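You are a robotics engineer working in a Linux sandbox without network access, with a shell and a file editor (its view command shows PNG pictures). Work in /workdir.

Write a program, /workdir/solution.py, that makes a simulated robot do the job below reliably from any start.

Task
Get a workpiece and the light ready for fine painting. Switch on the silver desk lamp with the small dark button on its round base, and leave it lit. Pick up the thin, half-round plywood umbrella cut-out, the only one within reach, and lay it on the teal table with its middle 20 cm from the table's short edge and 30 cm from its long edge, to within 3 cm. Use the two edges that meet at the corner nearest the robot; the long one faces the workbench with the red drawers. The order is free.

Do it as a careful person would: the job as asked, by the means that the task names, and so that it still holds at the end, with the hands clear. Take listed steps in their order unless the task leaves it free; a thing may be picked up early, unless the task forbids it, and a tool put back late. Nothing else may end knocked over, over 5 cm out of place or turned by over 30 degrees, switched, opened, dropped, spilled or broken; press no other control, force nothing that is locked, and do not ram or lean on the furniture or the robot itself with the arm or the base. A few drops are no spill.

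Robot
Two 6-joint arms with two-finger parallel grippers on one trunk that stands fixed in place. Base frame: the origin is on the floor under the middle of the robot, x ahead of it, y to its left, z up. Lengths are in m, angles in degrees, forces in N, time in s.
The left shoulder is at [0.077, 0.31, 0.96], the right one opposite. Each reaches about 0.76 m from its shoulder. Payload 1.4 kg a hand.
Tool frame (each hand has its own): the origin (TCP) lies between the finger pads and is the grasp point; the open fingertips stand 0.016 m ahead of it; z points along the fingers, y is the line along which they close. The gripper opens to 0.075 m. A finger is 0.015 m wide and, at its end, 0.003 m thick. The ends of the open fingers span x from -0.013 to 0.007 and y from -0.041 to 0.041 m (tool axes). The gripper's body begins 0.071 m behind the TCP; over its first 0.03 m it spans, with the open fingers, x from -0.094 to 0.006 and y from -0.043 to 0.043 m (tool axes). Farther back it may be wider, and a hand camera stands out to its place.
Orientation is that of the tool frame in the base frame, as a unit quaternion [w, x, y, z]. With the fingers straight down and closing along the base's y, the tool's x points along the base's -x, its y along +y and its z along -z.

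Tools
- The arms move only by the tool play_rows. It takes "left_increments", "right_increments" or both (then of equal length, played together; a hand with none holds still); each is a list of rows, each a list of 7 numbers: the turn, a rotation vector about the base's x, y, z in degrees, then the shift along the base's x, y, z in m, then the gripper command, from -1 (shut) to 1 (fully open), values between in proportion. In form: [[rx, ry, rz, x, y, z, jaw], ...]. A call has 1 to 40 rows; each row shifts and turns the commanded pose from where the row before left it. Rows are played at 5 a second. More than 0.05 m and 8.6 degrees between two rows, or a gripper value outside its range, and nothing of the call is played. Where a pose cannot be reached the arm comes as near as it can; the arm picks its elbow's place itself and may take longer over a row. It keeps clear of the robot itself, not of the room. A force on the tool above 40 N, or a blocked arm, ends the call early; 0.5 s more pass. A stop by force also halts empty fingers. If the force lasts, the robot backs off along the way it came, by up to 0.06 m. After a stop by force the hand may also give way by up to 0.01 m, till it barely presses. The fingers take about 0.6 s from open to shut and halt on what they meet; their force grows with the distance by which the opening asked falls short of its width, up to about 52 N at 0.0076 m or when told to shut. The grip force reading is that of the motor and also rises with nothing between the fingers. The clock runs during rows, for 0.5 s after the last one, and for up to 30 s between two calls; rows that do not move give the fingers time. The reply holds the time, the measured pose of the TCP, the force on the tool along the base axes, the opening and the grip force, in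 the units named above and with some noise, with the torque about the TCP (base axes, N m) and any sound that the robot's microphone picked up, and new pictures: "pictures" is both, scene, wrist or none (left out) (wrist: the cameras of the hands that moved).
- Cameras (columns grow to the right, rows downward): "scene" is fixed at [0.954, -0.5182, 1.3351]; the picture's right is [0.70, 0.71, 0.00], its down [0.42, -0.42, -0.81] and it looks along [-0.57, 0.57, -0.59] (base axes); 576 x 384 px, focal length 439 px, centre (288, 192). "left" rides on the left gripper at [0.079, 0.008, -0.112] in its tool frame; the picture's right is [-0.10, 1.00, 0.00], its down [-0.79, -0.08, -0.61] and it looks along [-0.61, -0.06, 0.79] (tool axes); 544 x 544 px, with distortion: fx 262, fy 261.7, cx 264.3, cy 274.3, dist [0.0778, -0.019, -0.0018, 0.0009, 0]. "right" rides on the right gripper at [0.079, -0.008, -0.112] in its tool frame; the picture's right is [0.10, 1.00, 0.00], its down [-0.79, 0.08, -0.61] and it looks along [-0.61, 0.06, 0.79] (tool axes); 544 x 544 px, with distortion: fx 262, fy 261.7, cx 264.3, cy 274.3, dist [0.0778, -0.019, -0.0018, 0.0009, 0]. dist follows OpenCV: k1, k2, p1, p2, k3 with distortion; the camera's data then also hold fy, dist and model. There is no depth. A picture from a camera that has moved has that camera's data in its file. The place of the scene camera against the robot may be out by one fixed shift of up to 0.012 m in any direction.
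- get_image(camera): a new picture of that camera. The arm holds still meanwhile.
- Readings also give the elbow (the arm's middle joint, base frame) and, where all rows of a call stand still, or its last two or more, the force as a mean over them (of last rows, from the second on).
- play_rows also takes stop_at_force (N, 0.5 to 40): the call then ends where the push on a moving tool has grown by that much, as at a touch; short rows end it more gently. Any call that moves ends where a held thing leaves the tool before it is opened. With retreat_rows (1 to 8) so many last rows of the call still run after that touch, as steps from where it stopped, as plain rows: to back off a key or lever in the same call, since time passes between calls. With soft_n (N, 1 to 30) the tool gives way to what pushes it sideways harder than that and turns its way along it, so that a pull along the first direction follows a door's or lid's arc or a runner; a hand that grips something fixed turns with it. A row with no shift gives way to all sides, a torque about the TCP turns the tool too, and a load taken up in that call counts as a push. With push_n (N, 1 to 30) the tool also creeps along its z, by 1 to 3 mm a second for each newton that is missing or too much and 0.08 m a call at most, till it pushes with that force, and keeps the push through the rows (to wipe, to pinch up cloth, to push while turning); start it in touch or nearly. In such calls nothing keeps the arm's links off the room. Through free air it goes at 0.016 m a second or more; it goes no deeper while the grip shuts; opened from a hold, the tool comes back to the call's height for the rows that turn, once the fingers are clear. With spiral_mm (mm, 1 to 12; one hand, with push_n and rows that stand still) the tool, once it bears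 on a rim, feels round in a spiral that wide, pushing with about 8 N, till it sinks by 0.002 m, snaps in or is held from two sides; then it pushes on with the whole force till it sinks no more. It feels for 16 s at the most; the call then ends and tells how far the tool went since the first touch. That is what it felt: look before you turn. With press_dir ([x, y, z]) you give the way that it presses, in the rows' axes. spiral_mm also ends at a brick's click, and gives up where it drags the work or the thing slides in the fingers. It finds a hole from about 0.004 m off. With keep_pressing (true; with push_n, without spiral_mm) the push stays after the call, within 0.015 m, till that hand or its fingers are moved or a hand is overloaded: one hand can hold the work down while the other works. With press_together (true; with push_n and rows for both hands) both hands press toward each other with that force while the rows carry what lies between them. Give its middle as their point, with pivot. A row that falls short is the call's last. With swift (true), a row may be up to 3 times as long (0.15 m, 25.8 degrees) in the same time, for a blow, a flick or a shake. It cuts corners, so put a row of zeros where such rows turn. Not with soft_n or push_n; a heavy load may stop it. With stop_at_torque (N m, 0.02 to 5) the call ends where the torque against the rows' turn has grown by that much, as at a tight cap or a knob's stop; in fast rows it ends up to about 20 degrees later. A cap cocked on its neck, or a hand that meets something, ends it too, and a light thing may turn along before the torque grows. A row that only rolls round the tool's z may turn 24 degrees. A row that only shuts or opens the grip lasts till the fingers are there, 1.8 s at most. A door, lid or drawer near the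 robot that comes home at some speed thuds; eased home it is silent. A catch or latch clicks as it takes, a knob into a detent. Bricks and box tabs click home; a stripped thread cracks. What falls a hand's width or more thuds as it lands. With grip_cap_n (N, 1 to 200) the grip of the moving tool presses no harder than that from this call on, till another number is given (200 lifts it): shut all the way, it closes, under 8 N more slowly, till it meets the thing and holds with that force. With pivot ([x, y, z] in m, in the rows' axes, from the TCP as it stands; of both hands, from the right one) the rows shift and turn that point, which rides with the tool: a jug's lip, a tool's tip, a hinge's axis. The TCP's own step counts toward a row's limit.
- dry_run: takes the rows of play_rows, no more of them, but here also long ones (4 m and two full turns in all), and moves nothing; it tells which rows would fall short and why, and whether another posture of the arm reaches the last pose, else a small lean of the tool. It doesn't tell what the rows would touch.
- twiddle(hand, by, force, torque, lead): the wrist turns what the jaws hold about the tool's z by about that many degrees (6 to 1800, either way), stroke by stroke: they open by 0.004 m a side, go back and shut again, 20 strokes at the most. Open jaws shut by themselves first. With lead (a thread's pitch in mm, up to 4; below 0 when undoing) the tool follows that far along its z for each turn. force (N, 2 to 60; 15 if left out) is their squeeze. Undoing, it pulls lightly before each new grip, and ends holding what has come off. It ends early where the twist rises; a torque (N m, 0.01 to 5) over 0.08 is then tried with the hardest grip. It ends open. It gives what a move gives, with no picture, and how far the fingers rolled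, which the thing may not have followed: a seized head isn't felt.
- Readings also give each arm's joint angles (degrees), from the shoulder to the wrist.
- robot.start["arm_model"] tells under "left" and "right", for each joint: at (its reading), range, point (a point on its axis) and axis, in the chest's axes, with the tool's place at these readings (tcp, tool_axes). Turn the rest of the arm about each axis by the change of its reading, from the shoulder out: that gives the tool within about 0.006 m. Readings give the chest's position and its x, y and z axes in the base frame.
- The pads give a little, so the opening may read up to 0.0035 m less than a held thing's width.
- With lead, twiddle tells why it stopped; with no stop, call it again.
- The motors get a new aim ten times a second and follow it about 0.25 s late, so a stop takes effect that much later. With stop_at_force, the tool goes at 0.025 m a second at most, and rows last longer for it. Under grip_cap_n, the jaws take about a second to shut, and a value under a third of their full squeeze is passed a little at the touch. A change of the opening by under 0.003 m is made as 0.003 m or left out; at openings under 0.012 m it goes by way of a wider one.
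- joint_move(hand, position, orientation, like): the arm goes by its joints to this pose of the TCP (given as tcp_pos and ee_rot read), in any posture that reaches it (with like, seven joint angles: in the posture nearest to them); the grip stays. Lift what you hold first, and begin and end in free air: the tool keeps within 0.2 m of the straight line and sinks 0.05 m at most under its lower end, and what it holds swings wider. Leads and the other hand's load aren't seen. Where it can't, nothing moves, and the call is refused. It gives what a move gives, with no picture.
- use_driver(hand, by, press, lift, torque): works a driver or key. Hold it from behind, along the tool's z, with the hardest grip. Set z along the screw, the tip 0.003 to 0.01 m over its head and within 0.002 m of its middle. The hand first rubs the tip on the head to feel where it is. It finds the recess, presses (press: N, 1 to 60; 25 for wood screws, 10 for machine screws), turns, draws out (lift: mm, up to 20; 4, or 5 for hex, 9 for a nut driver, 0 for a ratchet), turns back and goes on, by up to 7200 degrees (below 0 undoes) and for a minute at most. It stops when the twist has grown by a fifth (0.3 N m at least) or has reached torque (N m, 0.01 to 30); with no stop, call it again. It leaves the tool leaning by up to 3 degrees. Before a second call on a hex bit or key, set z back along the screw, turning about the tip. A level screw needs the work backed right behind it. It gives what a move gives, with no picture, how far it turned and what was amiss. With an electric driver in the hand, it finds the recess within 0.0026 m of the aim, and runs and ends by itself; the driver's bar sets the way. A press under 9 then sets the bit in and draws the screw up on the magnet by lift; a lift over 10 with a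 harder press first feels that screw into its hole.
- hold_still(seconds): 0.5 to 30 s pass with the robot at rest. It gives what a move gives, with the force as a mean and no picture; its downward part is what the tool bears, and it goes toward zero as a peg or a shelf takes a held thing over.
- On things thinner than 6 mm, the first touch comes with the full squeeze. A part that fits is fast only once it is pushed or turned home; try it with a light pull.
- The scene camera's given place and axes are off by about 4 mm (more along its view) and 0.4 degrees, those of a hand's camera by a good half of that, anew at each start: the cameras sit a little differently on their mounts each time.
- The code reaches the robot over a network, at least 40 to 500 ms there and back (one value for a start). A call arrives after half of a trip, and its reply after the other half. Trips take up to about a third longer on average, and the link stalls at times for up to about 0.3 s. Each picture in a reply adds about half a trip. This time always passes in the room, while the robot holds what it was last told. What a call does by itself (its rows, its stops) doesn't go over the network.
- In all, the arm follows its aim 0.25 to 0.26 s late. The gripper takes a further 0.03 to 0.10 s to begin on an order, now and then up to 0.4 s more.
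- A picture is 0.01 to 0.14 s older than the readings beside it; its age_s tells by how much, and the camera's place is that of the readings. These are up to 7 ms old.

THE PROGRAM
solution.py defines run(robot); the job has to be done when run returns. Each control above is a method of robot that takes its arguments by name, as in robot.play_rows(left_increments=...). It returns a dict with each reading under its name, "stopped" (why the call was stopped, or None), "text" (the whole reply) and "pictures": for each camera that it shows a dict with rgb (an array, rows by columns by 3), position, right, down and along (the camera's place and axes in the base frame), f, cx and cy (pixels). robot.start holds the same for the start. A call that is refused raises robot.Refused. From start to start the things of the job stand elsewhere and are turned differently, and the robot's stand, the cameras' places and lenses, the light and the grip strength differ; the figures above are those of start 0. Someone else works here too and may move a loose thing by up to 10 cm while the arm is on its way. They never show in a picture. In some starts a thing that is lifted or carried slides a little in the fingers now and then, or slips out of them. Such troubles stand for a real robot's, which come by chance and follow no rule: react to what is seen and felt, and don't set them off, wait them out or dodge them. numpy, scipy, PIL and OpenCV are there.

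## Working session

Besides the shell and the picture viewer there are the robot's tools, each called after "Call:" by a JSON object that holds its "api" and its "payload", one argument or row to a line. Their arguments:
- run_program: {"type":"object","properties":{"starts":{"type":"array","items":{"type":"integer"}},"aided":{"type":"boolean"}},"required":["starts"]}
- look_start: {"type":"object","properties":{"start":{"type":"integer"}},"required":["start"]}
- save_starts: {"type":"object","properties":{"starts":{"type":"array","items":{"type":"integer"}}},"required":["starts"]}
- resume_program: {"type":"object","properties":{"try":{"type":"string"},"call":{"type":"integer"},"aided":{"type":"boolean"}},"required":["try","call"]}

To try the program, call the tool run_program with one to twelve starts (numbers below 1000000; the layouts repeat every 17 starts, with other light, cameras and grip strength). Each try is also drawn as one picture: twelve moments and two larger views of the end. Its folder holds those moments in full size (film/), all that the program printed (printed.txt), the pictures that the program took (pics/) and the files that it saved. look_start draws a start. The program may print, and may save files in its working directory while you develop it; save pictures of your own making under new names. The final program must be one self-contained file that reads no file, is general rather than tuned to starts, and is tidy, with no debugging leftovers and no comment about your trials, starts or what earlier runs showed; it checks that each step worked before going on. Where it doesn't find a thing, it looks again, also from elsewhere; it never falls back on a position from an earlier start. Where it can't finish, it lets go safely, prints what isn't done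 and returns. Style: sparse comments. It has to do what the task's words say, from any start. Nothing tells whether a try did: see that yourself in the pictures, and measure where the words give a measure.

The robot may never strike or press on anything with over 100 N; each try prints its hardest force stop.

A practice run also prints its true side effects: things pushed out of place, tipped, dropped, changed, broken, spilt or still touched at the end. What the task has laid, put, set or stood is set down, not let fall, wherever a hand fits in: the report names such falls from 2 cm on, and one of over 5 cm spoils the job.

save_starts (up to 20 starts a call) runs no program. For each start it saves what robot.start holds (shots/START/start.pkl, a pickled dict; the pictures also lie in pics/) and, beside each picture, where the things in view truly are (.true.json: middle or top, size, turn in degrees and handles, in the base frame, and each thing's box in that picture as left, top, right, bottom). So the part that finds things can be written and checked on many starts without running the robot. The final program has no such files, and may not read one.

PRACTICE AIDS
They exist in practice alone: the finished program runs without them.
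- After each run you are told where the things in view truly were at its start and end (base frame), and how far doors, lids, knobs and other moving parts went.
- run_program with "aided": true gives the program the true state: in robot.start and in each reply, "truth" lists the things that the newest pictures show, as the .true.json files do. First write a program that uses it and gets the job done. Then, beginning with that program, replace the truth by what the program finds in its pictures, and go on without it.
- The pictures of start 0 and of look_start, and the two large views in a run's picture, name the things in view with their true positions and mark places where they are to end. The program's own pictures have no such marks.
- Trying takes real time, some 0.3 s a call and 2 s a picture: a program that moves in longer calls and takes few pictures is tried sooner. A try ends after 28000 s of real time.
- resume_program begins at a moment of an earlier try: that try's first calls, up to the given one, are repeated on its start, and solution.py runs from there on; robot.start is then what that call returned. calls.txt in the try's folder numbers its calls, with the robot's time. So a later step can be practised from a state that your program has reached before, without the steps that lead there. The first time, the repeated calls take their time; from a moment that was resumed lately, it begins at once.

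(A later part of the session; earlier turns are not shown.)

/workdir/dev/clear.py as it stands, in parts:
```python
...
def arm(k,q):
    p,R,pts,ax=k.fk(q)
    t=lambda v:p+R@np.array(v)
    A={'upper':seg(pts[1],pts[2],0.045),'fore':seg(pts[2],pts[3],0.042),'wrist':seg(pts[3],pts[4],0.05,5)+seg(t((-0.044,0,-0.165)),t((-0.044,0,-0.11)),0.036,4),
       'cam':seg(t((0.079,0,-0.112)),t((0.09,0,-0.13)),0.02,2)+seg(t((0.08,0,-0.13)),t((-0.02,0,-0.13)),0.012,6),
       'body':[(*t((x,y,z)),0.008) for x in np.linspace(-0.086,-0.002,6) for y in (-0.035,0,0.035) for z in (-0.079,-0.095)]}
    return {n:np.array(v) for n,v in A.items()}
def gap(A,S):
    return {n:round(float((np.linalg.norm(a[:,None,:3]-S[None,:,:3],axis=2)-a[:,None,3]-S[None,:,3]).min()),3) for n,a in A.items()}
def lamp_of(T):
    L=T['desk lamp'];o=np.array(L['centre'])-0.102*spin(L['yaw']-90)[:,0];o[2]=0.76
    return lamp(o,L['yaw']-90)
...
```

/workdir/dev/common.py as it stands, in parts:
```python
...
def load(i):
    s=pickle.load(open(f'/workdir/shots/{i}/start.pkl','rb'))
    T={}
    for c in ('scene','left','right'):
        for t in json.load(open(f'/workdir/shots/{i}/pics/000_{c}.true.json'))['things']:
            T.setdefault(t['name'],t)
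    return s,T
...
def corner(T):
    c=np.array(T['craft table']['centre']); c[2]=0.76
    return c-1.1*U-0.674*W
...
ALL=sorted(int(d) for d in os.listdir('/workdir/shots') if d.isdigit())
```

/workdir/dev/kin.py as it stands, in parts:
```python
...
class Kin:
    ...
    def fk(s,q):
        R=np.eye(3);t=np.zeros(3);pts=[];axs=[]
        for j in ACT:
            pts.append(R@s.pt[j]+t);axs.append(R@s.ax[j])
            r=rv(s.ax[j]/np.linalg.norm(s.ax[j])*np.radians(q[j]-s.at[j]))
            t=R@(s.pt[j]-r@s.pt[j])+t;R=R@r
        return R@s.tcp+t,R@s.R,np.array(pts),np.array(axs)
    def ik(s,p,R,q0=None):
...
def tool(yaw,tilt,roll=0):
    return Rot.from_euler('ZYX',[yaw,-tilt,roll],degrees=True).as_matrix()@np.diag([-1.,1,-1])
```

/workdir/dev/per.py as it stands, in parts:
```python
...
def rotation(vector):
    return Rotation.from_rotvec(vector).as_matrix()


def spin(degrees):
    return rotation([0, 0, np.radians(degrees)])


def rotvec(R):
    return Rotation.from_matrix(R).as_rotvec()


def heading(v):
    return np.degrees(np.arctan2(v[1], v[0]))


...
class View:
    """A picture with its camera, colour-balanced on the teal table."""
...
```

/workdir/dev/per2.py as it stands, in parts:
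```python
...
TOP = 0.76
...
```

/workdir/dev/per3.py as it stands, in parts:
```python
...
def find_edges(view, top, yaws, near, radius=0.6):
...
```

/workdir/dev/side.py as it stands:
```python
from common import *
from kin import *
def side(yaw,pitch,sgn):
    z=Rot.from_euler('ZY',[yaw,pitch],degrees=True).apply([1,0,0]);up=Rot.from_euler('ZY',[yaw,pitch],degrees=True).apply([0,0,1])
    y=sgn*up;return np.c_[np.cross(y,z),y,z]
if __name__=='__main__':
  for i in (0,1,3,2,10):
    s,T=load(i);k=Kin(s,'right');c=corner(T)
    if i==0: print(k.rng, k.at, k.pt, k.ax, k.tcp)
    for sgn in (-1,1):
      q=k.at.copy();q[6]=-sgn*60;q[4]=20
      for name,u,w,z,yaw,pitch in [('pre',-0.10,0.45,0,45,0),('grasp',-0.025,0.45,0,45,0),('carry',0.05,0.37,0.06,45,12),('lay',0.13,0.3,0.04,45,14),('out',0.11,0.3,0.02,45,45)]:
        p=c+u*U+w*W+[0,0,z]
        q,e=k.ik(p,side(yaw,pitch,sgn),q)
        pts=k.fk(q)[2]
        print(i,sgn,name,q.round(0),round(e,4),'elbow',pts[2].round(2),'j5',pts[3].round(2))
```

```bash
cd /workdir; cat dev/t8.py; echo -----; cat dev/t9.py; echo -----; cat dev/t10.py; echo ----; cat dev/mont.py; cat dev/pr.sh; ls runs/015_start0 runs/017_start2; cat runs/015_start0/log.txt | cut -c1-220
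```

```text
from common import *
from per3 import *
for f in sorted(glob.glob('/workdir/runs/021*/data.pkl')):
    D=pickle.load(open(f,'rb'));print(f.split('/')[3])
    for k in 'CAN':
        d=D[k];v=View(d['pic']);c=d['c'];tr=np.array(d['umb']['centre']);tr[2]=0.763
        o,R,sc=search(v,tr,np.eye(3),0.15);o,R,g=fit_cutout(v,o,R,(25,16,10,6,4,3) if k=='N' else (12,8,6,4,3,3))
        E=upright(R[:,2]);turn(v,E,d['p']);o=d['p']+E@(o-d['p'])
        yaw,(s,l)=find_edges(v,o[2]-0.003,np.arange(35,55.),o)
        A=spin(yaw);E2=spin(45-yaw)
        eu=((o-s[0])@A[:,0]-(tr-c)@U)*1000 if s[0] is not None else np.nan
        ew=(-(o-l[0])@A[:,1]-(tr-c)@W)*1000 if l[0] is not None else np.nan
        X=d['p']+E2@(o-d['p'])
        txt=''
        if k!='N' and l[0] is not None:
            cc=s[0]+A[:,1]*((l[0]-s[0])@A[:,1])
            b,bs=find_lamp_base(v,cc,A);bb,ks,k2=find_button(v,np.array([*b[:2],o[2]+0.022]),0.085)
            txt=' base %s %.2f btn %s %.2f %.2f'%((((b-cc)@A)[:2]*1000).round(),bs,((d['p']+E2@(bb-d['p'])-d['b'])*1000).round(),ks,k2)
        print(' ',k,'%.2f %.2f'%(sc,g),'E',np.degrees(rotvec(E2@E)).round(1),'off',((X-tr)*1000).round(),'n',s[1],l[1],'eu %.0f ew %.0f'%(eu,ew),txt)
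-----
from common import *
from per3 import *
res=[]
for i in ALL:
    s,T=load(i);v=View(s['pictures']['scene']);c=corner(T)
    yaw,(a,b)=find_edges(v,TOP,np.arange(0,90.),np.array([0.3,0,TOP]),0.7)
    res.append((round(yaw-45,1),i,a[1],b[1]))
res.sort();print(res[:6],res[-6:],np.std([r[0] for r in res]),min(r[2]+r[3] for r in res))
for f in sorted(glob.glob('/workdir/runs/021*/data.pkl')):
    D=pickle.load(open(f,'rb'));out=[]
    for k in ('L1','L2','L3'):
        d=D[k];v=View(d['pic']);b,s1,s2=find_button(v,d['b']-[0.02,0.02,0.0015],0.11)
        out.append('%s %.2f %.2f'%(((b-d['b'])[:2]*1000).round(),s1,s2))
    print(f.split('/')[3],*out,sep=' | ')
-----
from clear import *
from per3 import *
D=pickle.load(open('/workdir/runs/021_start139/data.pkl','rb'));d=D['C'];v=View(d['pic']);c=d['c']
cp=d['R'].T@(v.position-d['p']);cR=d['R'].T@v.axes
m=np.zeros((544,544),np.uint8)
cv2.fillPoly(m,[np.array([(258,232),(270,232),(285,275),(340,335),(345,362),(395,370),(400,470),(360,544),(130,544),(90,450),(95,395),(180,385),(185,330),(240,280)])],1)
s,T=load(139);k=Kin(s,'right');L=lamp_of(T)
P=lambda u,w,z=0:c+np.multiply.outer(u,U)+np.multiply.outer(w,W)+[0,0,z]
def vis(X):
    uv=v.project(X);ok=v.inside(uv,6);i=np.clip(uv.astype(int),0,543);return ok&(m[i[:,1],i[:,0]]==0),uv
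res=[]
for u in (-0.03,0,0.03):
 for w in (0.27,0.30,0.33):
  for z in (0.16,0.19):
   for yaw in (45,52,60):
    for tilt in (10,18,26):
        R=tool(yaw,tilt);p=P(u,w,z);v.position=p+R@cp;v.axes=R@cR
        pl=[vis(P(a,b)+EDGE@spin(45).T)[0].mean() for a,b in ((0.07,0.47),(0.2,0.44),(0.2,0.3))]
        ok,uv=vis(P(np.linspace(0.19,0.39,100),np.zeros(100)));le=(np.linalg.norm(np.diff(uv,axis=0),axis=1)*ok[1:]).sum()
        a=np.linspace(0,6.28,40);lb=vis(P(0.081+0.085*np.cos(a),0.092+0.085*np.sin(a),0.01))[0].mean()
        q,e=k.ik(p,R);g=min(gap(arm(k,q),L).values())
        if pl[0]>0.95 and pl[1]>0.9 and g>0.05 and e<1e-4: res.append((round(pl[2],2),round(le),round(lb,2),g,u,w,z,yaw,tilt,round(v.position[2]-0.76,2)))
for r in sorted(res,key=lambda r:-(min(r[0],0.95)*100+r[1]+50*r[2]))[:14]: print(*r)
----
import sys,cv2,numpy as np,glob
run=glob.glob(f'/workdir/runs/{int(sys.argv[1]):03d}_*')[0];cam=sys.argv[2]
ks=sys.argv[3].split(',');k=float(sys.argv[4]) if len(sys.argv)>4 else 1
box=[int(x) for x in sys.argv[5].split(',')] if len(sys.argv)>5 else None
cols=int(sys.argv[6]) if len(sys.argv)>6 else 2
ims=[]
for n in ks:
    im=cv2.imread(f'{run}/pics/{int(n):03d}_{cam}.png')
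    if box: im=im[box[1]:box[3],box[0]:box[2]]
    im=cv2.resize(im,None,fx=k,fy=k,interpolation=cv2.INTER_CUBIC)
    cv2.putText(im,n,(5,22),0,0.8,(0,255,255),2);ims.append(im)
while len(ims)%cols: ims.append(ims[0]*0)
cv2.imwrite('/workdir/out/a.png',np.vstack([np.hstack(ims[i:i+cols]) for i in range(0,len(ims),cols)]))
#!/bin/bash
cut -c1-${2:-200} /workdir/runs/$(printf %03d $1)_*/log.txt
runs/015_start0:
calls.txt
film
film.png
log.txt
pics
printed.txt
solution.py

runs/017_start2:
calls.txt
film
film.png
log.txt
pics
printed.txt
solution.py
   UMB 0.0726 0.464 0.001 45.0 0
 t 3.0 p [ 0.3595 -0.2411  0.9294] err [-0.5 -1.1 -0.6] rot [-0.8  0.5  0.3] F [4.  1.1 0.2] w 0.0 g 37.2 None
 t 5.8 p [ 0.6291 -0.2289  0.8212] err [-0.6  0.5  6.4] rot [-0.8 -0.4  0.1] F [-7.   0.5  0.8] w 0.0 g 37.9 None
     fine err [0.4 0.4 1.2] [-0.  -0.3 -0.1] bias [-0.04  0.19 -0.17  0.06 -0.26 -0.01]
   FIT 0.93 E [ 1.4 -2.   2.1] off [ 2.3  0.5 -4.2]
   UMB 0.0726 0.464 0.001 45.0 0
 t 7.0 p [ 0.6444 -0.2141  0.7853] err [ 1.3 -1.3  7.6] rot [ 0.1 -0.8  0.1] F [-7.5 -0.5  0. ] w 0.0 g 37.5 None
     fine err [-0.8  0.5 -0.5] [0.4 0.1 0.1] bias [-0.03  0.28 -0.35  0.1  -0.18  0.01]
   FIT 0.79 E [ 1.7 -1.8  1.9] off [ 2.3  3.1 -3.6]
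   UMB 0.0726 0.464 0.001 45.0 0
 t 9.1 p [ 0.6538 -0.2125  0.7719] err [11.8  0.8 28.3] rot [ 1.  -3.3  0.1] F [-1.9  0.   5. ] w 0.0 g 37.7 None
     fine err [ 8.6  2.1 18.1] [ 0.9 -2.4  0.1] bias [-0.03  0.28 -0.35  0.1  -0.18  0.01]
   FIT 0.74 E [ 1.6 -2.   2. ] off [ 2.1  2.5 -4.2]
   UMB 0.0804 0.4689 0.001 45.0 0
 t 11.1 p [ 0.6396 -0.2286  0.7706] err [24.  11.1 27. ] rot [ 2.3 -6.1  0.4] F [ 6.5 -0.1  3.2] w 0.0 g 37.2 None
   UMB 0.0627 0.4682 0.001 45.0 0
 t 12.3 p [ 0.6281 -0.24    0.7706] err [24.7 10.  27. ] rot [ 2.3 -6.1  0.4] F [7.  1.3 2.9] w 0.0 g 37.8 None
   UMB 0.0464 0.4675 0.001 45.0 0
 t 13.3 p [ 0.628  -0.2399  0.7705] err [25.3  9.  26.9] rot [ 2.4 -6.1  0.3] F [6.  0.1 2.6] w 0.0 g 37.5 None
   UMB 0.0464 0.4675 0.001 45.0 0
 t 15.6 p [ 0.6269 -0.2398  0.8092] err [ 0.3 -1.2  6.1] rot [ 0.2 -0.7 -0.3] F [-7.7 -0.3 -0.4] w 0.0 g 37.6 None
     fine err [-1.1  0.1 -1.3] [0.  0.1 0.1] bias [-0.03  0.28 -0.35  0.1  -0.18  0.01]
   FIT 0.97 E [ 2.1 -1.7  1.5] off [ 1.6  3.1 -4. ]
   UMB 0.0351 0.4619 0.001 44.0 0
 t 17.7 p [ 0.5735 -0.2881  0.8057] err [-1.3 -0.3 -6.7] rot [-0.3  1.  -0.3] F [ 4.5 -0.1 -2.8] w 0.0744 g 0.2 None
     fine err [ 2.4 -2.5 -0.1] [-0.3  0.  -0.1] bias [ 0.05  0.19 -0.24 -0.02 -0.25  0.13]
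   FIT 0.86 E [ 0.4 -3.6  2.4] off [ 3.1  1.1 -4.8]
   UMB 0.0287 0.4626 0.001 46.0 0
 t 19.2 p [ 0.5463 -0.3113  0.7939] err [ 3.1 -1.4  3.7] rot [-0.6 -0.4 -0.1] F [0.8 0.9 0.4] w 0.0744 g 0.0 None
     fine err [-0.6 -0.4 -1.9] [0.3 0.3 0.1] bias [ 0.11 -0.04 -0.04 -0.24 -0.17  0.16]
 t 20.4 p [ 0.5497 -0.3065  0.7638] err [ 0.8 -0.7  3.1] rot [-0.6 -0.3 -0.4] F [-2.3 -0.4  3.2] w 0.0744 g 0.0 None
     fine err [-0.7  0.8 -0. ] [-0.1 -0.2 -0.1] bias [ 0.11 -0.02 -0.15  0.01 -0.23  0.09]
   UMB 0.0287 0.4626 0.001 46.0 0
 t 22.4 p [ 0.5893 -0.2673  0.7659] err [-0.5 -2.4  6.9] rot [-0.  -1.   0.4] F [-3.9  0.4  3.4] w 0.0744 g 0.1 None
     fine err [-0.7  0.4  2.1] [ 0.3 -0.3  0.6] bias [ 0.14  0.03 -0.18  0.01  0.1   0.08]
   UMB 0.0287 0.4626 0.001 46.0 0
closed t 25.0 p [ 0.5876 -0.2657  0.7971] err [-2.2 -0.8 -6.9] rot [0.2 0.4 0.1] F [ 3.5 -0.7 -4.3] w 0.0021 g 51.6 None
   UMB 0.0323 0.4619 0.026 46.0 15
 t 26.8 p [ 0.6054 -0.2447  0.8236] err [ -5.6  -1.  -10.4] rot [-0.   0.9  0.1] F [-1.3 -0.7 -2.9] w 0.0021 g 51.6 None
   UMB 0.0591 0.459 0.052 46.0 15
 t 30.7 p [ 0.59   -0.0319  0.8392] err [ -4.1  -2.6 -11.5] rot [-0.4  1.2  0.2] F [-4.6 -0.9 -1. ] w 0.0021 g 51.5 None
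     fine err [-1.7  0.7 -1.6] [ 0.2  0.4 -0. ] bias [ 0.08  0.01 -0.53  0.14  0.08  0.02]
   UMB 0.1999 0.2999 0.062 46.0 19
 t 32.7 p [ 0.5927 -0.0341  0.8096] err [-2.2 -0.6  1.5] rot [-0.2  0.6 -0.3] F [-3.4 -0.7  2.4] w 0.0021 g 51.8 None
     fine err [ 1.  -1.5 -1.2] [-0.3  0.3 -0.5] bias [ 0.08  0.03 -0.51 -0.14 -0.29  0.02]
   UMB 0.2006 0.3021 0.032 45.0 19
 t 34.1 p [ 0.5967 -0.0304  0.8125] err [ -4.5  -3.9 -12.2] rot [-0.2  1.4 -0. ] F [-4.8 -0.6 -0.8] w 0.0203 g 0.2 None
     fine err [0.2 0.4 0.6] [ 0.2 -0.4  0.3] bias [ 0.1  -0.02 -0.49 -0.06 -0.12  0.06]
   UMB 0.2027 0.3042 0.027 45.0 25
 t 35.6 p [ 0.5993 -0.0277  0.8061] err [ -4.2  -2.7 -12.7] rot [-0.   1.2 -0.2] F [ 0.1 -1.3 -2.9] w 0.0403 g 0.5 None
     fine err [ 0.4  1.2 -0.3] [ 0.1 -0.3 -0. ] bias [ 0.04 -0.12 -0.5   0.25 -0.11  0.  ]
   UMB 0.2048 0.3049 0.021 45.0 19
 t 37.2 p [ 0.6023 -0.0262  0.8002] err [ 0.6 -1.9  4.9] rot [ 0.4 -0.3 -0.2] F [-0.3 -1.2 -0.5] w 0.0603 g 0.0 None
     fine err [-0.1 -0.1  1.7] [-0.1  0.1  0.1] bias [ 0.04 -0.08 -0.41  0.14 -0.12  0.02]
   UMB 0.2069 0.3056 0.015 46.0 13
 t 38.4 p [ 0.5949 -0.0337  0.7904] err [-2.2  1.9 -8.3] rot [0.3 0.5 0.2] F [ 1.1  1.1 -1.8] w 0.0603 g 0.1 None
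     fine err [ 0.5  0.5 -0.5] [ 0.2 -0.1  0. ] bias [ 0.04 -0.08 -0.41  0.31 -0.05 -0.01]
   UMB 0.2055 0.3042 0.009 45.0 8
 t 40.1 p [ 0.5774 -0.052   0.7923] err [-2.  -0.  -8.4] rot [-0.4  0.8 -0.2] F [ 4.3  1.9 -2.2] w 0.0603 g 0.1 None
     fine err [ 0.7 -0.2  1.4] [-0. -0.  0.] bias [ 0.06 -0.1  -0.28  0.24 -0.01  0.01]
   UMB 0.2062 0.3063 0.001 46.0 0
 t 41.5 p [ 0.5597 -0.0722  0.8563] err [ 1.5  1.  -4.4] rot [-0.1 -0.2 -0.2] F [ 3.3  1.1 -1.3] w 0.0603 g 0.0 None
   FIT 0.95 E [ 1.  -2.   2.1] off [ 4.5  0.3 -4.9]
   UMB 0.2062 0.3063 0.001 46.0 0
```

```bash
cd /workdir; cat runs/017_start2/log.txt | cut -c1-240; cat runs/017_start2/calls.txt | head -40 | cut -c1-200; python -c "
import pickle
s=pickle.load(open('shots/0/start.pkl','rb'))
print(s.keys()); print(s['text']); print(s['arm_model']['right'])
"; nproc
```

```text
 t 1.2 p [0.3608 0.2301 0.9856] err [-0.4  0.1 -3.8] rot [0.3 0.3 0.3] F [ 5.3 -0.9  1.8] w 0.0 g 39.5 None
 t 3.0 p [0.3441 0.2174 0.9075] err [-0.  -1.  -2.1] rot [ 0.4  0.2 -0. ] F [ 3.9 -0.4  1. ] w 0.0 g 40.2 None
   SW -0.0 {} tip [ 12.1  68.  107.9]
 t 4.5 p [0.338  0.1802 0.8684] err [2.8 0.4 4. ] rot [-0.5 -0.6 -0.3] F [0.  0.6 2.6] w 0.0 g 39.6 None
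     fine err [ 0.8  1.1 -1.2] [-0.1  0.2 -0.3] bias [ 0.05 -0.26  0.15 -0.09  0.    0.2 ]
   SW -0.0 {} tip [ 5.9 30.7 68.8]
 t 5.7 p [0.3303 0.1475 0.833 ] err [ 2.1 -2.1  3.5] rot [-0.4 -0.5 -0. ] F [1.1 1.5 0.9] w 0.0 g 40.2 None
     fine err [-1.7 -2.  -1.6] [0.2 0.3 0.3] bias [-0.16 -0.32  0.1   0.03 -0.07 -0.11]
   SW -0.0 {} tip [-1.7 -2.  33.4]
 t 6.8 p [0.3294 0.1493 0.8126] err [-0.2 -2.   1.3] rot [ 0.4 -0.2  0.1] F [-1.3 -0.4  1.4] w 0.0 g 40.1 None
     fine err [-2.6 -0.2 -2. ] [0.2 0.4 0.1] bias [-0.16 -0.38 -0.09  0.12 -0.07 -0.25]
   SW -0.0 {} tip [-2.7 -0.2 13. ]
 t 7.9 p [0.3328 0.1499 0.8044] err [ 1.8 -1.9  2. ] rot [ 0.2 -0.6  0.3] F [ 0.  -1.2  2. ] w 0.0 g 40.6 None
     fine err [ 0.8  0.4 -0.2] [-0.2 -0.2  0.2] bias [-0.16 -0.37 -0.16  0.29 -0.07 -0.25]
   SW -0.0 {} tip [0.9 0.4 4.8]
 t 9.4 p [0.3333 0.1504 0.7989] err [ 2.3 -1.4  2.5] rot [ 0.2 -0.4  0.2] F [-0.7 -0.8  2.2] w 0.0 g 40.3 None
   SW -0.0 {} tip [ 1.4  0.9 -0.7]
 t 10.8 p [0.3334 0.1505 0.796 ] err [ 2.4 -1.3  5.6] rot [ 0.2 -0.3  0.2] F [ 0.7 -0.6  3.2] w 0.0 g 40.3 None
   TEXT ['heard: click']
   SW 0.0019 {} tip [ 1.4  1.  -3.6]
 t 12.5 p [0.3327 0.1499 0.795 ] err [ 1.7 -1.9 10.6] rot [-0.4 -0.3  0.3] F [-0.2  1.4  8.7] w 0.0 g 40.5 None
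   SW 0.002 {} tip [ 0.7  0.2 -4.5]
 t 14.0 p [0.3326 0.1494 0.7944] err [ 1.6 -2.4 16. ] rot [-1.  -0.   0.5] F [-0.8  3.3 12.4] w 0.0 g 40.3 None
   SW 0.002 {} tip [ 0.6 -0.4 -5. ]
 t 15.5 p [0.3327 0.1496 0.7936] err [ 1.7 -2.2 21.2] rot [-1.8  0.3  0.7] F [-0.1  4.5 15.6] w 0.0 g 40.2 None
   SW 0.002 {} tip [ 0.6 -0.4 -5.7]
 t 17.0 p [0.3327 0.15   0.7926] err [ 1.7 -1.8 26.2] rot [-2.3  0.6  1. ] F [-2.7  6.2 19.9] w 0.0 g 39.9 None
   SW 0.002 {} tip [ 0.6 -0.2 -6.7]
 t 18.4 p [0.3324 0.1503 0.7919] err [ 1.4 -1.5 31.5] rot [-3.1  1.1  1.3] F [-4.   9.4 24. ] w 0.0 g 40.3 None
   SW 0.002 {} tip [ 0.2 -0.1 -7.3]
 t 20.5 p [0.3276 0.1511 0.8364] err [-3.4 -0.7 -4. ] rot [-0.3  0.8  0.2] F [ 0.9  0.6 -2.1] w 0.0 g 40.6 None
   SW -0.0 {} tip [-4.7  1.4 36.9]
 t 22.2 p [0.343  0.2197 0.9219] err [-1.1  1.3 -7.7] rot [0.4 0.8 0.3] F [-0.4 -0.9 -2.5] w 0.0 g 39.8 None
   SW -0.0 {} tip [ 10.9  70.3 122.3]
1 1.2 s play_rows
2 3.0 s play_rows
3 4.5 s play_rows
4 5.7 s play_rows
5 6.8 s play_rows
6 7.9 s play_rows
7 9.4 s play_rows
8 10.8 s play_rows
9 12.5 s play_rows
10 14.0 s play_rows
11 15.5 s play_rows
12 17.0 s play_rows
13 18.4 s play_rows
14 20.5 s play_rows
15 22.2 s play_rows
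dict_keys(['stopped', 'text', 't', 'left_tcp_pos', 'left_ee_rot', 'left_ft_force', 'left_wrist_torque', 'left_gripper_width', 'left_grip_force', 'left_joint angles', 'left_elbow', 'right_tcp_pos', 'right_ee_rot', 'right_ft_force', 'right_wrist_torque', 'right_gripper_width', 'right_grip_force', 'right_joint angles', 'right_elbow', 'chest position', 'chest axes', 'pictures', 'arm_model'])
t: 0.0
left_tcp_pos: [0.2707, 0.4504, 0.9936]
left_ee_rot: [0.0, -0.001, 1.0, 0.004]
left_ft_force: [0.4, -0.8, -0.2]
left_wrist_torque: [0.01, -0.01, 0.02]
left_gripper_width: 0.0749
left_grip_force: 0.1
left_joint angles: [-30.4, 4.9, 0.0, 96.3, 78.5, 90.4, -30.3]
left_elbow: [0.0968, 0.3222, 1.2228]
right_tcp_pos: [0.3023, -0.1392, 0.9656]
right_ee_rot: [-0.002, 0.001, 1.0, 0.003]
right_ft_force: [0.0, -0.3, 0.6]
right_wrist_torque: [0.04, -0.01, -0.01]
right_gripper_width: 0.0749
right_grip_force: 0.1
right_joint angles: [29.1, 12.3, 0.0, 94.2, 73.5, 89.6, 29.1]
right_elbow: [0.1271, -0.263, 1.218]
chest position: [-0.0001, -0.0001, 0.96]
chest axes: [[1.0, -0.0002, 0.0], [0.0002, 1.0, 0.0], [0.0, 0.0, 1.0]]
{'at': [29.07, 12.3, 0.0, 94.2, 73.47, 89.58, 29.12], 'range': [[-148.0, 173.0], [-88.0, 118.0], [0.0, 0.0], [2.0, 175.0], [-88.0, 88.0], [2.0, 178.0], [-118.0, 118.0]], 'point': [[0.06, -0.3, -0.0409], [0.0775, -0.2903, 0.0], [0.0775, -0.2903, 0.0], [0.1266, -0.2629, 0.2579], [0.3468, -0.1405, 0.2459], [0.3814, -0.1213, 0.1719], [0.3468, -0.1403, 0.1366]], 'axis': [[0.0, 0.0, 1.0], [-0.4859, 0.874, 0.0], [0.0, 0.0, 0.0], [-0.4859, 0.874, 0.0], [-0.4859, 0.874, 0.0], [-0.874, -0.4859, -0.0004], [-0.0031, 0.0066, -1.0]], 'slides': [False, False, False, False, False, False, False], 'tcp': [0.3024, -0.1394, 0.0057], 'tool_axes': [[-1.0, 0.0009, 0.0031], [0.0009, 1.0, 0.0066], [-0.0031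, 0.0066, -1.0]]}
2
```

View /workdir/start0/pics/000_scene.png

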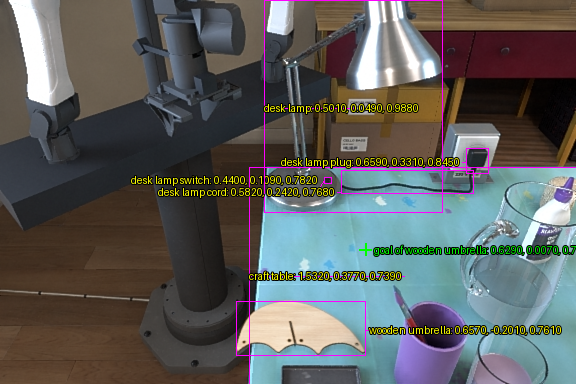

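```bash
cd /workdir; ls runs/021_start139/pics; python - <<'E'
import cv2,numpy as np
r='runs/021_start139/pics/'
import glob
fs=sorted(glob.glob(r+'*.png'))
ims=[cv2.imread(f) for f in fs if 'scene' not in f and '000' not in f]
print([f for f in fs if 'scene' not in f and '000' not in f])
ims=[ims[0],ims[1],ims[3],ims[4],ims[5],ims[6]]
cv2.imwrite('out/a.png',np.vstack([np.hstack(ims[:3]),np.hstack(ims[3:])]))
E
python -c "
import json
for t in json.load(open('/workdir/shots/0/pics/000_scene.true.json'))['things']: print(t)
"
```

```text
000_left.json
000_left.png
000_right.json
000_right.png
000_scene.json
000_scene.png
001_right.json
001_right.png
002_right.json
002_right.png
003_right.json
003_right.png
005_right.json
005_right.png
009_left.json
009_left.png
010_left.json
010_left.png
012_left.json
012_left.png
['runs/021_start139/pics/001_right.png', 'runs/021_start139/pics/002_right.png', 'runs/021_start139/pics/003_right.png', 'runs/021_start139/pics/005_right.png', 'runs/021_start139/pics/009_left.png', 'runs/021_start139/pics/010_left.png', 'runs/021_start139/pics/012_left.png']
{'name': 'desk lamp switch', 'centre': [0.44, 0.109, 0.782], 'handles': [[0.44, 0.109, 0.785]], 'moves': 'slides', 'axis': [0.0, 0.0, -1.0], 'now': -0.0, 'shut_open': [0.0, 0.002], 'box': [324, 177, 331, 183]}
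{'name': 'wooden umbrella', 'centre': [0.657, -0.201, 0.761], 'size': [0.191, 0.097, 0.003], 'yaw': 45.0, 'tilt': 0, 'foot_top_z': [0.76, 0.763], 'box': [236, 301, 365, 355]}
{'name': 'craft table', 'centre': [1.532, 0.377, 0.739], 'size': [2.2, 1.348, 0.042], 'yaw': 45.0, 'tilt': 0, 'foot_top_z': [0.718, 0.76], 'box': [249, 167, 576, 384]}
{'name': 'desk lamp', 'centre': [0.501, 0.049, 0.988], 'size': [0.17, 0.374, 0.456], 'yaw': 79.0, 'tilt': 0, 'foot_top_z': [0.76, 1.216], 'box': [264, 0, 442, 212]}
{'name': 'desk lamp cord', 'centre': [0.582, 0.242, 0.768], 'corners': [[0.464, 0.129, 0.768], [0.464, 0.129, 0.768], [0.675, 0.319, 0.77], [0.665, 0.324, 0.795]], 'top_z': 0.815, 'box': [341, 170, 473, 193]}
{'name': 'desk lamp plug', 'centre': [0.659, 0.331, 0.845], 'size': [0.036, 0.04, 0.043], 'yaw': 45.0, 'tilt': 90, 'foot_top_z': [0.825, 0.865], 'box': [466, 148, 488, 173]}
```

View /workdir/out/a.png

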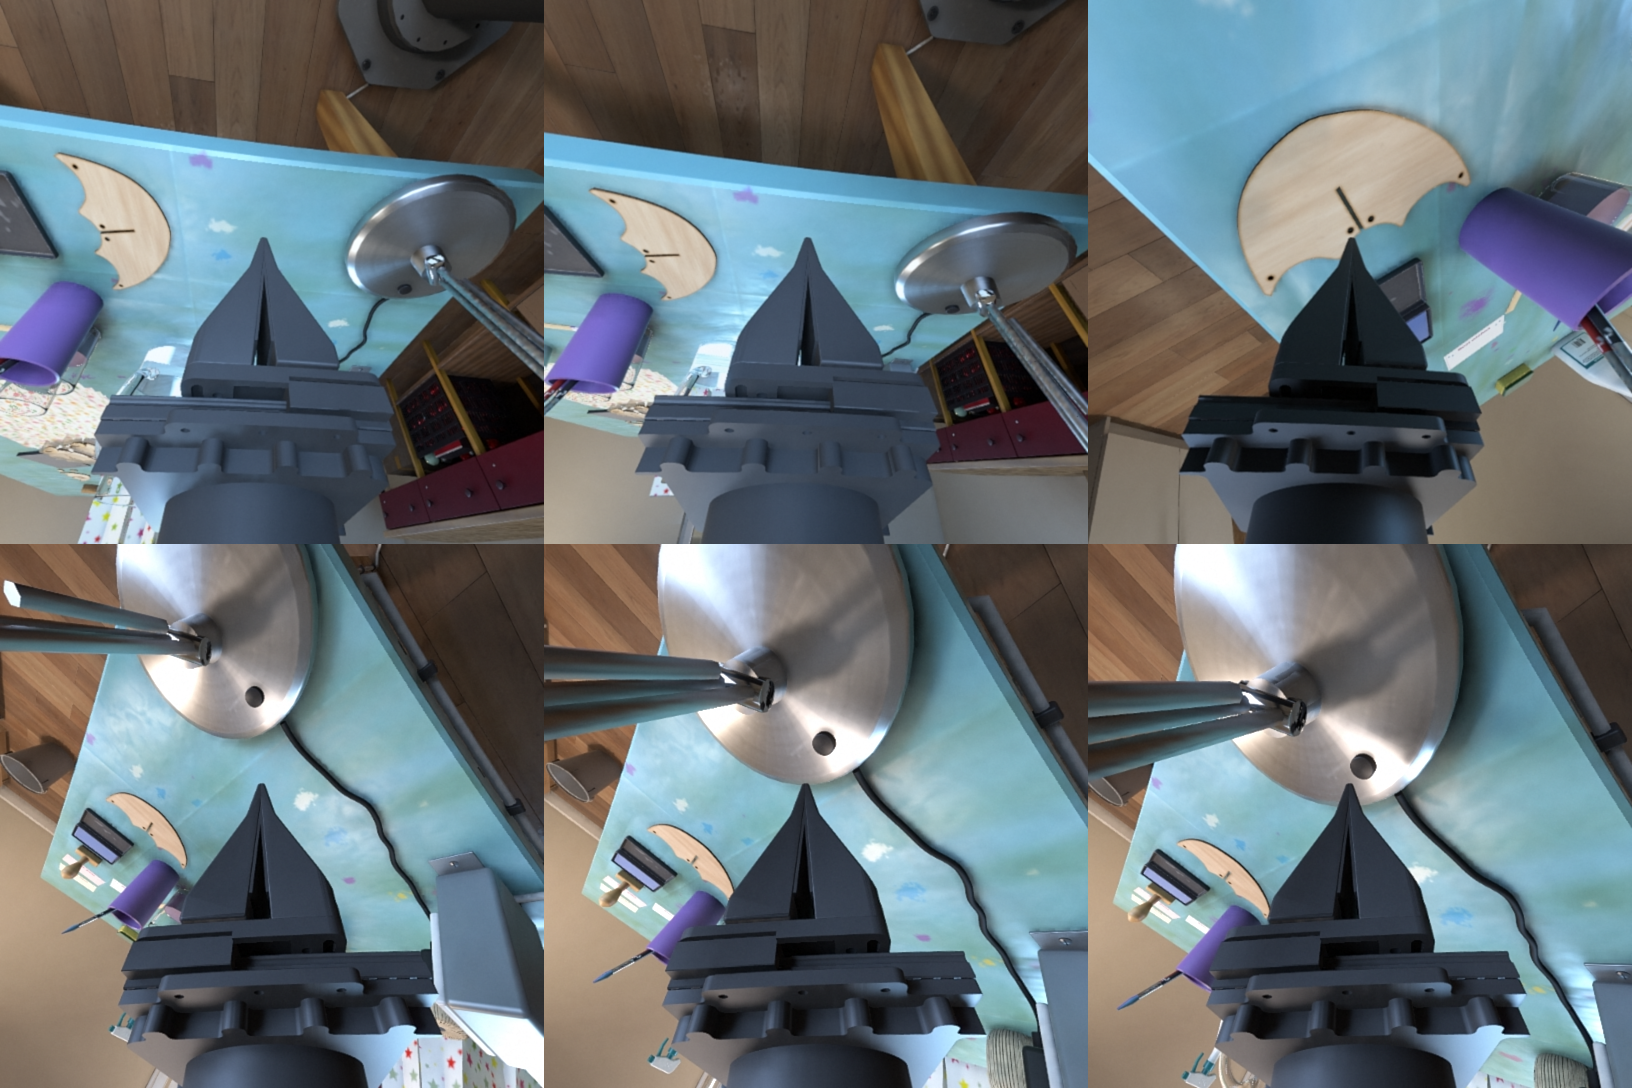

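```bash
cd /workdir/dev; cat > t11.py <<'E'
from common import *
from per3 import *
res=[]
for i in ALL:
    s,T=load(i);c=corner(T);row=[i]
    for cam in ('right','left'):
        v=View(s['pictures'][cam])
        yaw,(a,b)=find_edges(v,TOP,np.arange(0,90.,2),np.array([0.3,0,TOP]),0.6)
        A=spin(yaw)
        eu=((a[0]-c)@U*1000) if a[0] is not None else np.nan
        ew=((b[0]-c)@W*1000) if b[0] is not None else np.nan
        row+=[yaw-45,a[1],b[1],eu,ew]
        if cam=='right': y0=yaw
    v=View(s['pictures']['scene'])
    yaw,(a,b)=find_edges(v,TOP,y0+np.arange(-8,8.1),np.array([0.3,0,TOP]),0.7)
    row+=[yaw-45,a[1]+b[1]]
    res.append(row)
res=np.array(res);np.set_printoptions(precision=1)
print(np.nanmin(res,0));print(np.nanmax(res,0));print(np.isnan(res).sum(0))
for r in res:
    if abs(r[1])>5 or np.isnan(r[4:6]).any() or np.abs(r[4:6]).max()>30: print(r)
E
python t11.py | head -60
```

```text
[  0.   -4.6 194.   23.  -36.4 -20.  -45.    0.    0.  -19.3 -17.8  -1.  156. ]
[159.    4.8 438.  213.   30.4 528.3   4.3 284.  314.  470.5  31.    1.  520. ]
[0 0 0 0 0 0 0 0 0 4 1 0 0]
[  1.   -1.3 342.   25.   -8.4 526.5  -2.9 174.  272.  -16.4   1.3   0.4 284. ]
[  2.   -0.3 299.   38.   -7.5 179.2  -2.7 212.  202.   -5.3   8.    0.1 339. ]
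[  3.   -1.9 320.   34.   20.6 170.3  -4.9 131.  265.  -18.2   1.1   0.4 257. ]
[  5.    4.5 291.   41.  -30.5 240.8   1.5 261.  246.   19.   -2.5   0.2 318. ]
[  6.    1.8 310.   32.   -4.8 168.4   2.3 258.  222.   12.2 -17.8  -1.  312. ]
[  7.   -1.3 345.   26.   15.1 175.    1.1  50.  250.  148.5  -1.4  -0.1 389. ]
[  8.   -1.1 315.   29.   13.5 175.7   3.  179.  214.    0.3 -12.1   0.  235. ]
[  9.    2.4 290.   33.   -5.1 174.2   3.5  37.  247.  165.2   7.3   0.5 345. ]
[ 10.   -1.1 270.  167.   -1.7  32.6   3.1  28.  250.  159.2  17.9   0.1 329. ]
[ 11.   -4.  320.   36.   11.1 174.    1.   57.  219.  161.9  -8.1   0.4 303. ]
[ 12.   -0.1 295.   24.   18.4 180.4   1.4 216.  134.   -4.4   1.8   0.2 276. ]
[ 13.    1.3 347.   23.  -20.1 177.2  -1.  245.  167.  -12.4  13.4   0.  324. ]
[ 15.   -3.1 362.  207.  -32.3  29.7   0.8 239.  234.   -2.1  -9.1   0.1 392. ]
[ 16.   -0.9 322.   31.   17.3 164.   -4.5  46.  206.  135.4 -13.6   0.3 228. ]
[ 19.   -0.2 327.   37.  -14.9 175.7  -1.3 147.  285.   -4.1  13.    0.6 305. ]
[ 22.    4.4 270.   86.  -36.4  10.2   1.4 284.  165.   17.4  -4.2   0.3 316. ]
[ 23.    1.6 316.   30.   -9.3 171.2   1.1  55.  184.  162.6  -9.2   0.7 374. ]
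[ 24.   -1.2 343.   32.   17.3 171.   -1.  189.  277.  -13.2  -6.9   0.2 281. ]
[ 25.   -1.1 343.   33.    9.6 172.9   1.6 206.  237.    0.1 -16.2   0.7 261. ]
[ 28.   -4.6 318.   31.    7.7 177.9   1.4  54.  230.  152.8 -11.9   0.5 380. ]
[ 31.    2.1 294.   27.   11.9 173.9   2.8 209.  147.    4.5   7.    0.2 372. ]
[ 32.   -3.  334.  193.  -32.   26.5   1.4 216.  259.   -1.9  -7.7   0.8 359. ]
[ 33.   -0.8 338.   41.   16.8 170.   -3.1  71.  259.   -2.1 -12.8   0.2 174. ]
[ 35.   -1.4 335.   27.   -6.7 526.9   1.3  25.  140.  139.   21.8  -0.3 267. ]
[ 36.   -0.5 312.   28.   -5.7 184.9  -2.7  42.  232.  170.2   6.4   0.5 272. ]
[ 37.   -1.3 347.   33.   21.  169.4  -5.2 181.  265.  -15.7   6.8  -0.2 329. ]
[100.   -3.6 393.   27.  -18.2 183.2   0.8  47.  223.  153.2  -4.9  -0.3 316. ]
[101.   -1.1 305.   31.   17.7 168.8  -3.1 198.  259.   -7.5 -16.9   0.3 317. ]
[103.   -1.  337.   23.   -3.4 185.4  -3.3 172.  114.  -17.2  -3.3  -0.2 280. ]
[104.   -0.4 356.   28.   -7.6 183.3  -2.4  36.  249.  168.2   5.8   0.2 295. ]
[105.   -2.1 262.   46.   30.4 -14.1  -5.1 158.  253.  -15.7  -0.6  -0.2 340. ]
[107.    4.6 276.   34.  -28.3 241.5   2.5  71.  242.   12.4  -1.7   0.1 327. ]
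[108.    1.6 303.   33.   -6.1 171.7   2.6 249.  236.   10.8 -11.3  -0.3 288. ]
[109.   -1.1 339.   27.   22.  175.2  -1.2 211.  245.  -12.4  -7.4   0.  317. ]
[110.   -1.  323.   30.    9.   97.2   2.5  57.  295.   -6.5   2.7   0.3 250. ]
[113.   -3.8 343.   28.    9.2 181.3   1.8 188.  245.    4.  -10.9   0.3 322. ]
[114.   -0.1 312.   36.   17.5 178.8   2.8 169.  267.   -2.2   8.1  -0.1 287. ]
[116.    1.7 329.   30.   15.6  97.    2.4 192.  147.   -0.3  10.1  -0.3 222. ]
[117.   -3.4 438.   29.  -18.4 186.4   1.  162.  257.   -3.8  -9.3  -0.2 354. ]
[118.   -0.9 355.   32.   23.2 167.4  -2.3  36.  257.  109.9 -12.7   0.  307. ]
[124.    4.8 274.   30.  -28.7 102.2   1.2  37.  255.  162.3   1.7   0.1 252. ]
[127.   -0.8 323.   25.    8.6 172.2   1.   63.  208.  151.3 -11.5   0.2 288. ]
[128.    1.8 296.   30.   -5.7 171.6   1.1  61.  237.  168.1   7.7   0.6 302. ]
[131.   -0.9 253.  105.   30.4  -0.7   3.1 142.  264.   -3.5   9.8   0.6 259. ]
[133.    1.8 329.   41.   13.   88.4   4.3  37.  253.  168.1  18.8  -0.1 337. ]
[134.   -3.2 266.  213.  -31.9  33.5   1.1 117.  257.   -8.3  -6.1  -0.5 477. ]
[135.   -1.  326.   31.   16.1 170.   -4.5  54.  178.  234.5  -4.5   0.2 392. ]
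[137.   -1.4 326.   23.   -9.9 187.7   0.7  35.  214.  151.4  -0.9  -0.2 253. ]
[138.   -0.1 280.   23.  -10.1 185.5  -2.5  93.  245.   15.7   8.4   0.8 413. ]
[141.    4.8 258.   74.  -33.2  12.    1.3 277.  204.   13.1  -4.1  -0.1 344. ]
[142.    1.7 276.   44.   -8.2  82.8   1.5  88.  214.    7.3 -10.7  -0.3 328. ]
[143.   -1.2 339.   29.   18.5 173.6  -1.1 237.  239.   -7.5  -8.9   0.1 256. ]
[144.   -0.3 326.   39.    8.1 167.7   1.6 191.  257.    3.9  -9.9  -0.6 269. ]
[145.    1.3 312.   35.   -3.8 174.4   3.7 124.  260.   -3.2   8.7   0.4 319. ]
[146.   -0.6 378.   33.    2.1 116.    3.3  25.  156.  470.5  15.1   0.5 156. ]
[147.   -3.9 335.   32.    8.  180.    1.3  58.  217.    7.8  -9.4   0.2 316. ]
[150.    1.4 340.   33.   13.4 173.    2.8 175.   98.    3.2   7.7   0.4 335. ]
```

```bash
cd /workdir/dev; cat > cl3.py <<'E'
from clear import *
from side import side
from per import rotvec,rotation,heading
def path(k,q,p1,R1,S,n=12):
    p0,R0=k.fk(q)[:2];m=(9,'');worst=0
    for t in np.linspace(0,1,n)[1:]:
        q,e=k.ik(p0+t*(p1-p0),rotation(t*rotvec(R1@R0.T))@R0,q);worst=max(worst,e)
        g=gap(arm(k,q),S);m=min(m,(min(g.values()),min(g,key=g.get)))
    return q,'%.3f %-5s%s'%(*m,' UNR' if worst>1e-3 else '')
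for i in range(17):
    s,T=load(i);c=corner(T);L=lamp_of(T);P=lambda u,w,z:c+u*U+w*W+[0,0,z]
    k=Kin(s,'left');g0=min(gap(arm(k,k.at),L).values())
    q,a=path(k,k.at,k.tcp+[0,0.05,0],k.R,L)
    R=tool(0,4,-24);q,b=path(k,q,P(0.081,0.092,0)+[0.05,0.09,0.125]-R@[0,0,0.016],R,L)
    k=Kin(s,'right');q,d=path(k,k.at,P(-0.03,0.3,0.19),tool(45,26),L)
    p=P(0.18,0.3,0.07);y=heading(p-[0.06,-0.3,0]);R=side(y+5,60,1)
    q,e=path(k,q,p-0.03*U-R@[0,0,0.016],R,L);q,f=path(k,q,P(0.22,0.28,0)-R@[0,0,0.016],R,L)
    print(i,'L',g0,a,b,'| R',d,e,f,q.round(0))
E
python cl3.py
cat > cl4.py <<'E'
from clear import *
from side import side
for i in (0,1,3,2,10):
    s,T=load(i);c=corner(T);P=lambda u,w,z:c+u*U+w*W+[0,0,z];k=Kin(s,'right')
    print('layout',i)
    for u,z in ((-0.085,0.008),(-0.024,0.008),(0.05,0.06),(0.133,0.06)):
        out=[]
        for w in (0.3,0.34,0.38,0.42,0.46,0.5):
            best='--'
            for pitch in range(6,40,2):
                q0=k.at.copy();q0[4]=0;q0[6]=-60
                q,e=k.ik(P(u,w,z),side(45,pitch,1),q0)
                if e<1e-4 and abs(q[4])<85: best='%2d(%3.0f,%3.0f,%3.0f,%4.0f)'%(pitch,q[1],q[3],q[5],q[6]);break
            out.append(best)
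        print(' u',u,*out)
E
python cl4.py
```

```text
0 L 0.299 0.299 upper 0.093 body  | R 0.109 body  0.043 wrist 0.044 wrist UNR [26. 88.  0. 14. 49. 87. 84.]
1 L 0.005 0.009 wrist 0.051 wrist | R 0.112 body  0.044 wrist 0.046 wrist [30. 77.  0. 36. 38. 86. 84.]
2 L 0.021 0.026 wrist 0.067 body  | R 0.088 wrist 0.043 wrist 0.046 wrist [33. 59.  0. 72. 19. 86. 83.]
3 L 0.024 0.028 wrist 0.073 wrist | R 0.090 wrist 0.046 wrist 0.047 wrist [28. 60.  0. 69. 21. 86. 83.]
4 L 0.012 0.016 wrist 0.060 wrist | R 0.112 body  0.046 wrist 0.047 wrist [28. 60.  0. 69. 21. 86. 83.]
5 L 0.035 0.038 body  0.077 body  | R 0.105 body  0.043 wrist 0.046 wrist [33. 59.  0. 72. 19. 86. 83.]
6 L 0.011 0.016 wrist 0.058 body  | R 0.103 wrist 0.043 wrist 0.046 wrist [33. 59.  0. 72. 19. 86. 83.]
7 L 0.153 0.158 wrist 0.092 wrist | R 0.112 body  0.046 wrist 0.047 wrist [28. 60.  0. 69. 21. 86. 83.]
8 L 0.021 0.025 wrist 0.069 wrist | R 0.093 wrist 0.043 wrist 0.046 wrist [33. 59.  0. 72. 19. 86. 83.]
9 L 0.116 0.121 wrist 0.095 body  | R 0.073 wrist 0.043 wrist 0.046 wrist [33. 59.  0. 72. 19. 86. 83.]
10 L 0.237 0.242 body  0.088 wrist | R 0.107 body  0.046 wrist 0.045 wrist [22. 53.  0. 84. 13. 86. 84.]
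11 L 0.112 0.117 wrist 0.095 wrist | R 0.103 body  0.043 wrist 0.046 wrist [33. 59.  0. 72. 19. 86. 83.]
12 L 0.03 0.035 wrist 0.080 wrist | R 0.112 body  0.046 wrist 0.047 wrist [28. 60.  0. 69. 21. 86. 83.]
13 L -0.008 -0.003 wrist 0.052 wrist | R 0.112 body  0.044 wrist 0.046 wrist [30. 77.  0. 36. 38. 86. 84.]
14 L 0.165 0.169 body  0.092 wrist | R 0.112 body  0.046 wrist 0.047 wrist [28. 60.  0. 69. 21. 86. 83.]
15 L 0.046 0.051 wrist 0.090 body  | R 0.089 wrist 0.043 wrist 0.046 wrist [33. 59.  0. 72. 19. 86. 83.]
16 L 0.003 0.007 wrist 0.054 wrist | R 0.105 body  0.043 wrist 0.046 wrist [33. 59.  0. 72. 19. 86. 83.]
layout 0
 u -0.085 16( 59,140, 40,  70) 12( 62,132, 34,  72)  8( 67,122, 30,  76)  6( 70,112, 26,  78)  6( 72,102, 24,  76)  6( 75, 91, 22,  75)
 u -0.024 14( 62,130, 47,  77) 10( 66,122, 41,  78)  6( 71,112, 37,  82)  6( 72,104, 34,  81)  6( 75, 94, 31,  80)  6( 79, 82, 29,  79)
 u 0.05  6( 60,120, 53,  85)  6( 62,113, 48,  85)  6( 64,105, 45,  84)  6( 67, 96, 41,  83)  6( 70, 86, 38,  82)  6( 75, 73, 36,  82)
 u 0.133  6( 66,100, 59,  86)  6( 68, 93, 55,  86)  6( 71, 85, 51,  85)  6( 75, 75, 48,  85)  6( 80, 62, 45,  84)  6( 89, 43, 42,  83)
layout 1
 u -0.085 22( 54,149, 49,  69) 18( 57,142, 42,  69) 14( 60,134, 36,  70) 10( 65,125, 31,  73)  6( 70,115, 27,  78)  6( 71,105, 25,  77)
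 u -0.024 18( 58,139, 55,  77) 14( 62,132, 48,  77) 12( 64,125, 43,  77)  8( 69,116, 38,  80)  6( 72,106, 34,  81)  6( 74, 97, 32,  80)
 u 0.05 10( 55,128, 60,  84)  6( 60,121, 54,  86)  6( 61,115, 50,  85)  6( 63,107, 46,  84)  6( 66, 99, 42,  83)  6( 69, 89, 39,  83)
 u 0.133  6( 63,108, 65,  87)  6( 65,102, 60,  87)  6( 67, 95, 56,  86)  6( 70, 88, 52,  85)  6( 74, 78, 49,  85)  6( 79, 66, 46,  84)
layout 3
 u -0.085 24( 51,156, 42,  61) 18( 56,148, 34,  61) 12( 61,139, 27,  66)  8( 65,129, 23,  71)  6( 68,120, 20,  73)  6( 69,110, 18,  71)
 u -0.024 22( 54,148, 50,  70) 18( 57,141, 43,  70) 12( 63,132, 37,  73)  8( 67,123, 32,  77)  6( 70,113, 28,  79)  6( 72,104, 26,  77)
 u 0.05 14( 49,139, 56,  80) 10( 54,132, 50,  81)  6( 59,124, 44,  84)  6( 60,117, 40,  83)  6( 62,108, 37,  82)  6( 65, 98, 34,  81)
 u 0.133  6( 60,120, 62,  87)  6( 61,114, 57,  86)  6( 63,108, 52,  85)  6( 65,100, 48,  85)  6( 68, 91, 45,  84)  6( 72, 81, 42,  83)
layout 2
 u -0.085 30( 48,164, 54,  65) 24( 52,158, 44,  62) 18( 57,150, 35,  63) 14( 59,141, 29,  64) 10( 63,132, 25,  67)  6( 68,122, 21,  74)
 u -0.024 28( 49,155, 61,  73) 22( 54,149, 52,  71) 18( 57,142, 45,  71) 14( 61,134, 39,  72) 10( 65,125, 33,  74)  6( 70,115, 29,  79)
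 u 0.05 16( 47,145, 64,  82) 14( 49,140, 58,  81) 10( 54,134, 51,  82)  8( 57,127, 46,  82)  6( 60,119, 41,  83)  6( 62,110, 38,  82)
 u 0.133  8( 57,125, 69,  87)  6( 60,121, 63,  87)  6( 61,116, 58,  86)  6( 63,109, 54,  86)  6( 65,102, 49,  85)  6( 68, 93, 46,  84)
layout 10
 u -0.085 12( 61,149, 21,  56)  8( 64,139, 17,  62)  6( 65,130, 14,  65)  6( 65,121, 13,  62)  6( 67,111, 12,  60)  6( 69, 99, 11,  57)
 u -0.024 16( 58,145, 34,  65) 12( 61,136, 29,  67)  8( 66,126, 24,  72)  6( 69,116, 21,  74)  6( 70,107, 19,  73)  6( 73, 95, 18,  71)
 u 0.05 12( 50,140, 43,  77)  8( 55,131, 38,  80)  6( 59,123, 34,  81)  6( 60,114, 31,  80)  6( 63,104, 28,  79)  6( 67, 92, 26,  78)
 u 0.133  6( 59,123, 51,  85)  6( 61,117, 47,  84)  6( 63,109, 43,  84)  6( 65,100, 40,  83)  6( 69, 89, 37,  82)  6( 73, 77, 34,  81)
```

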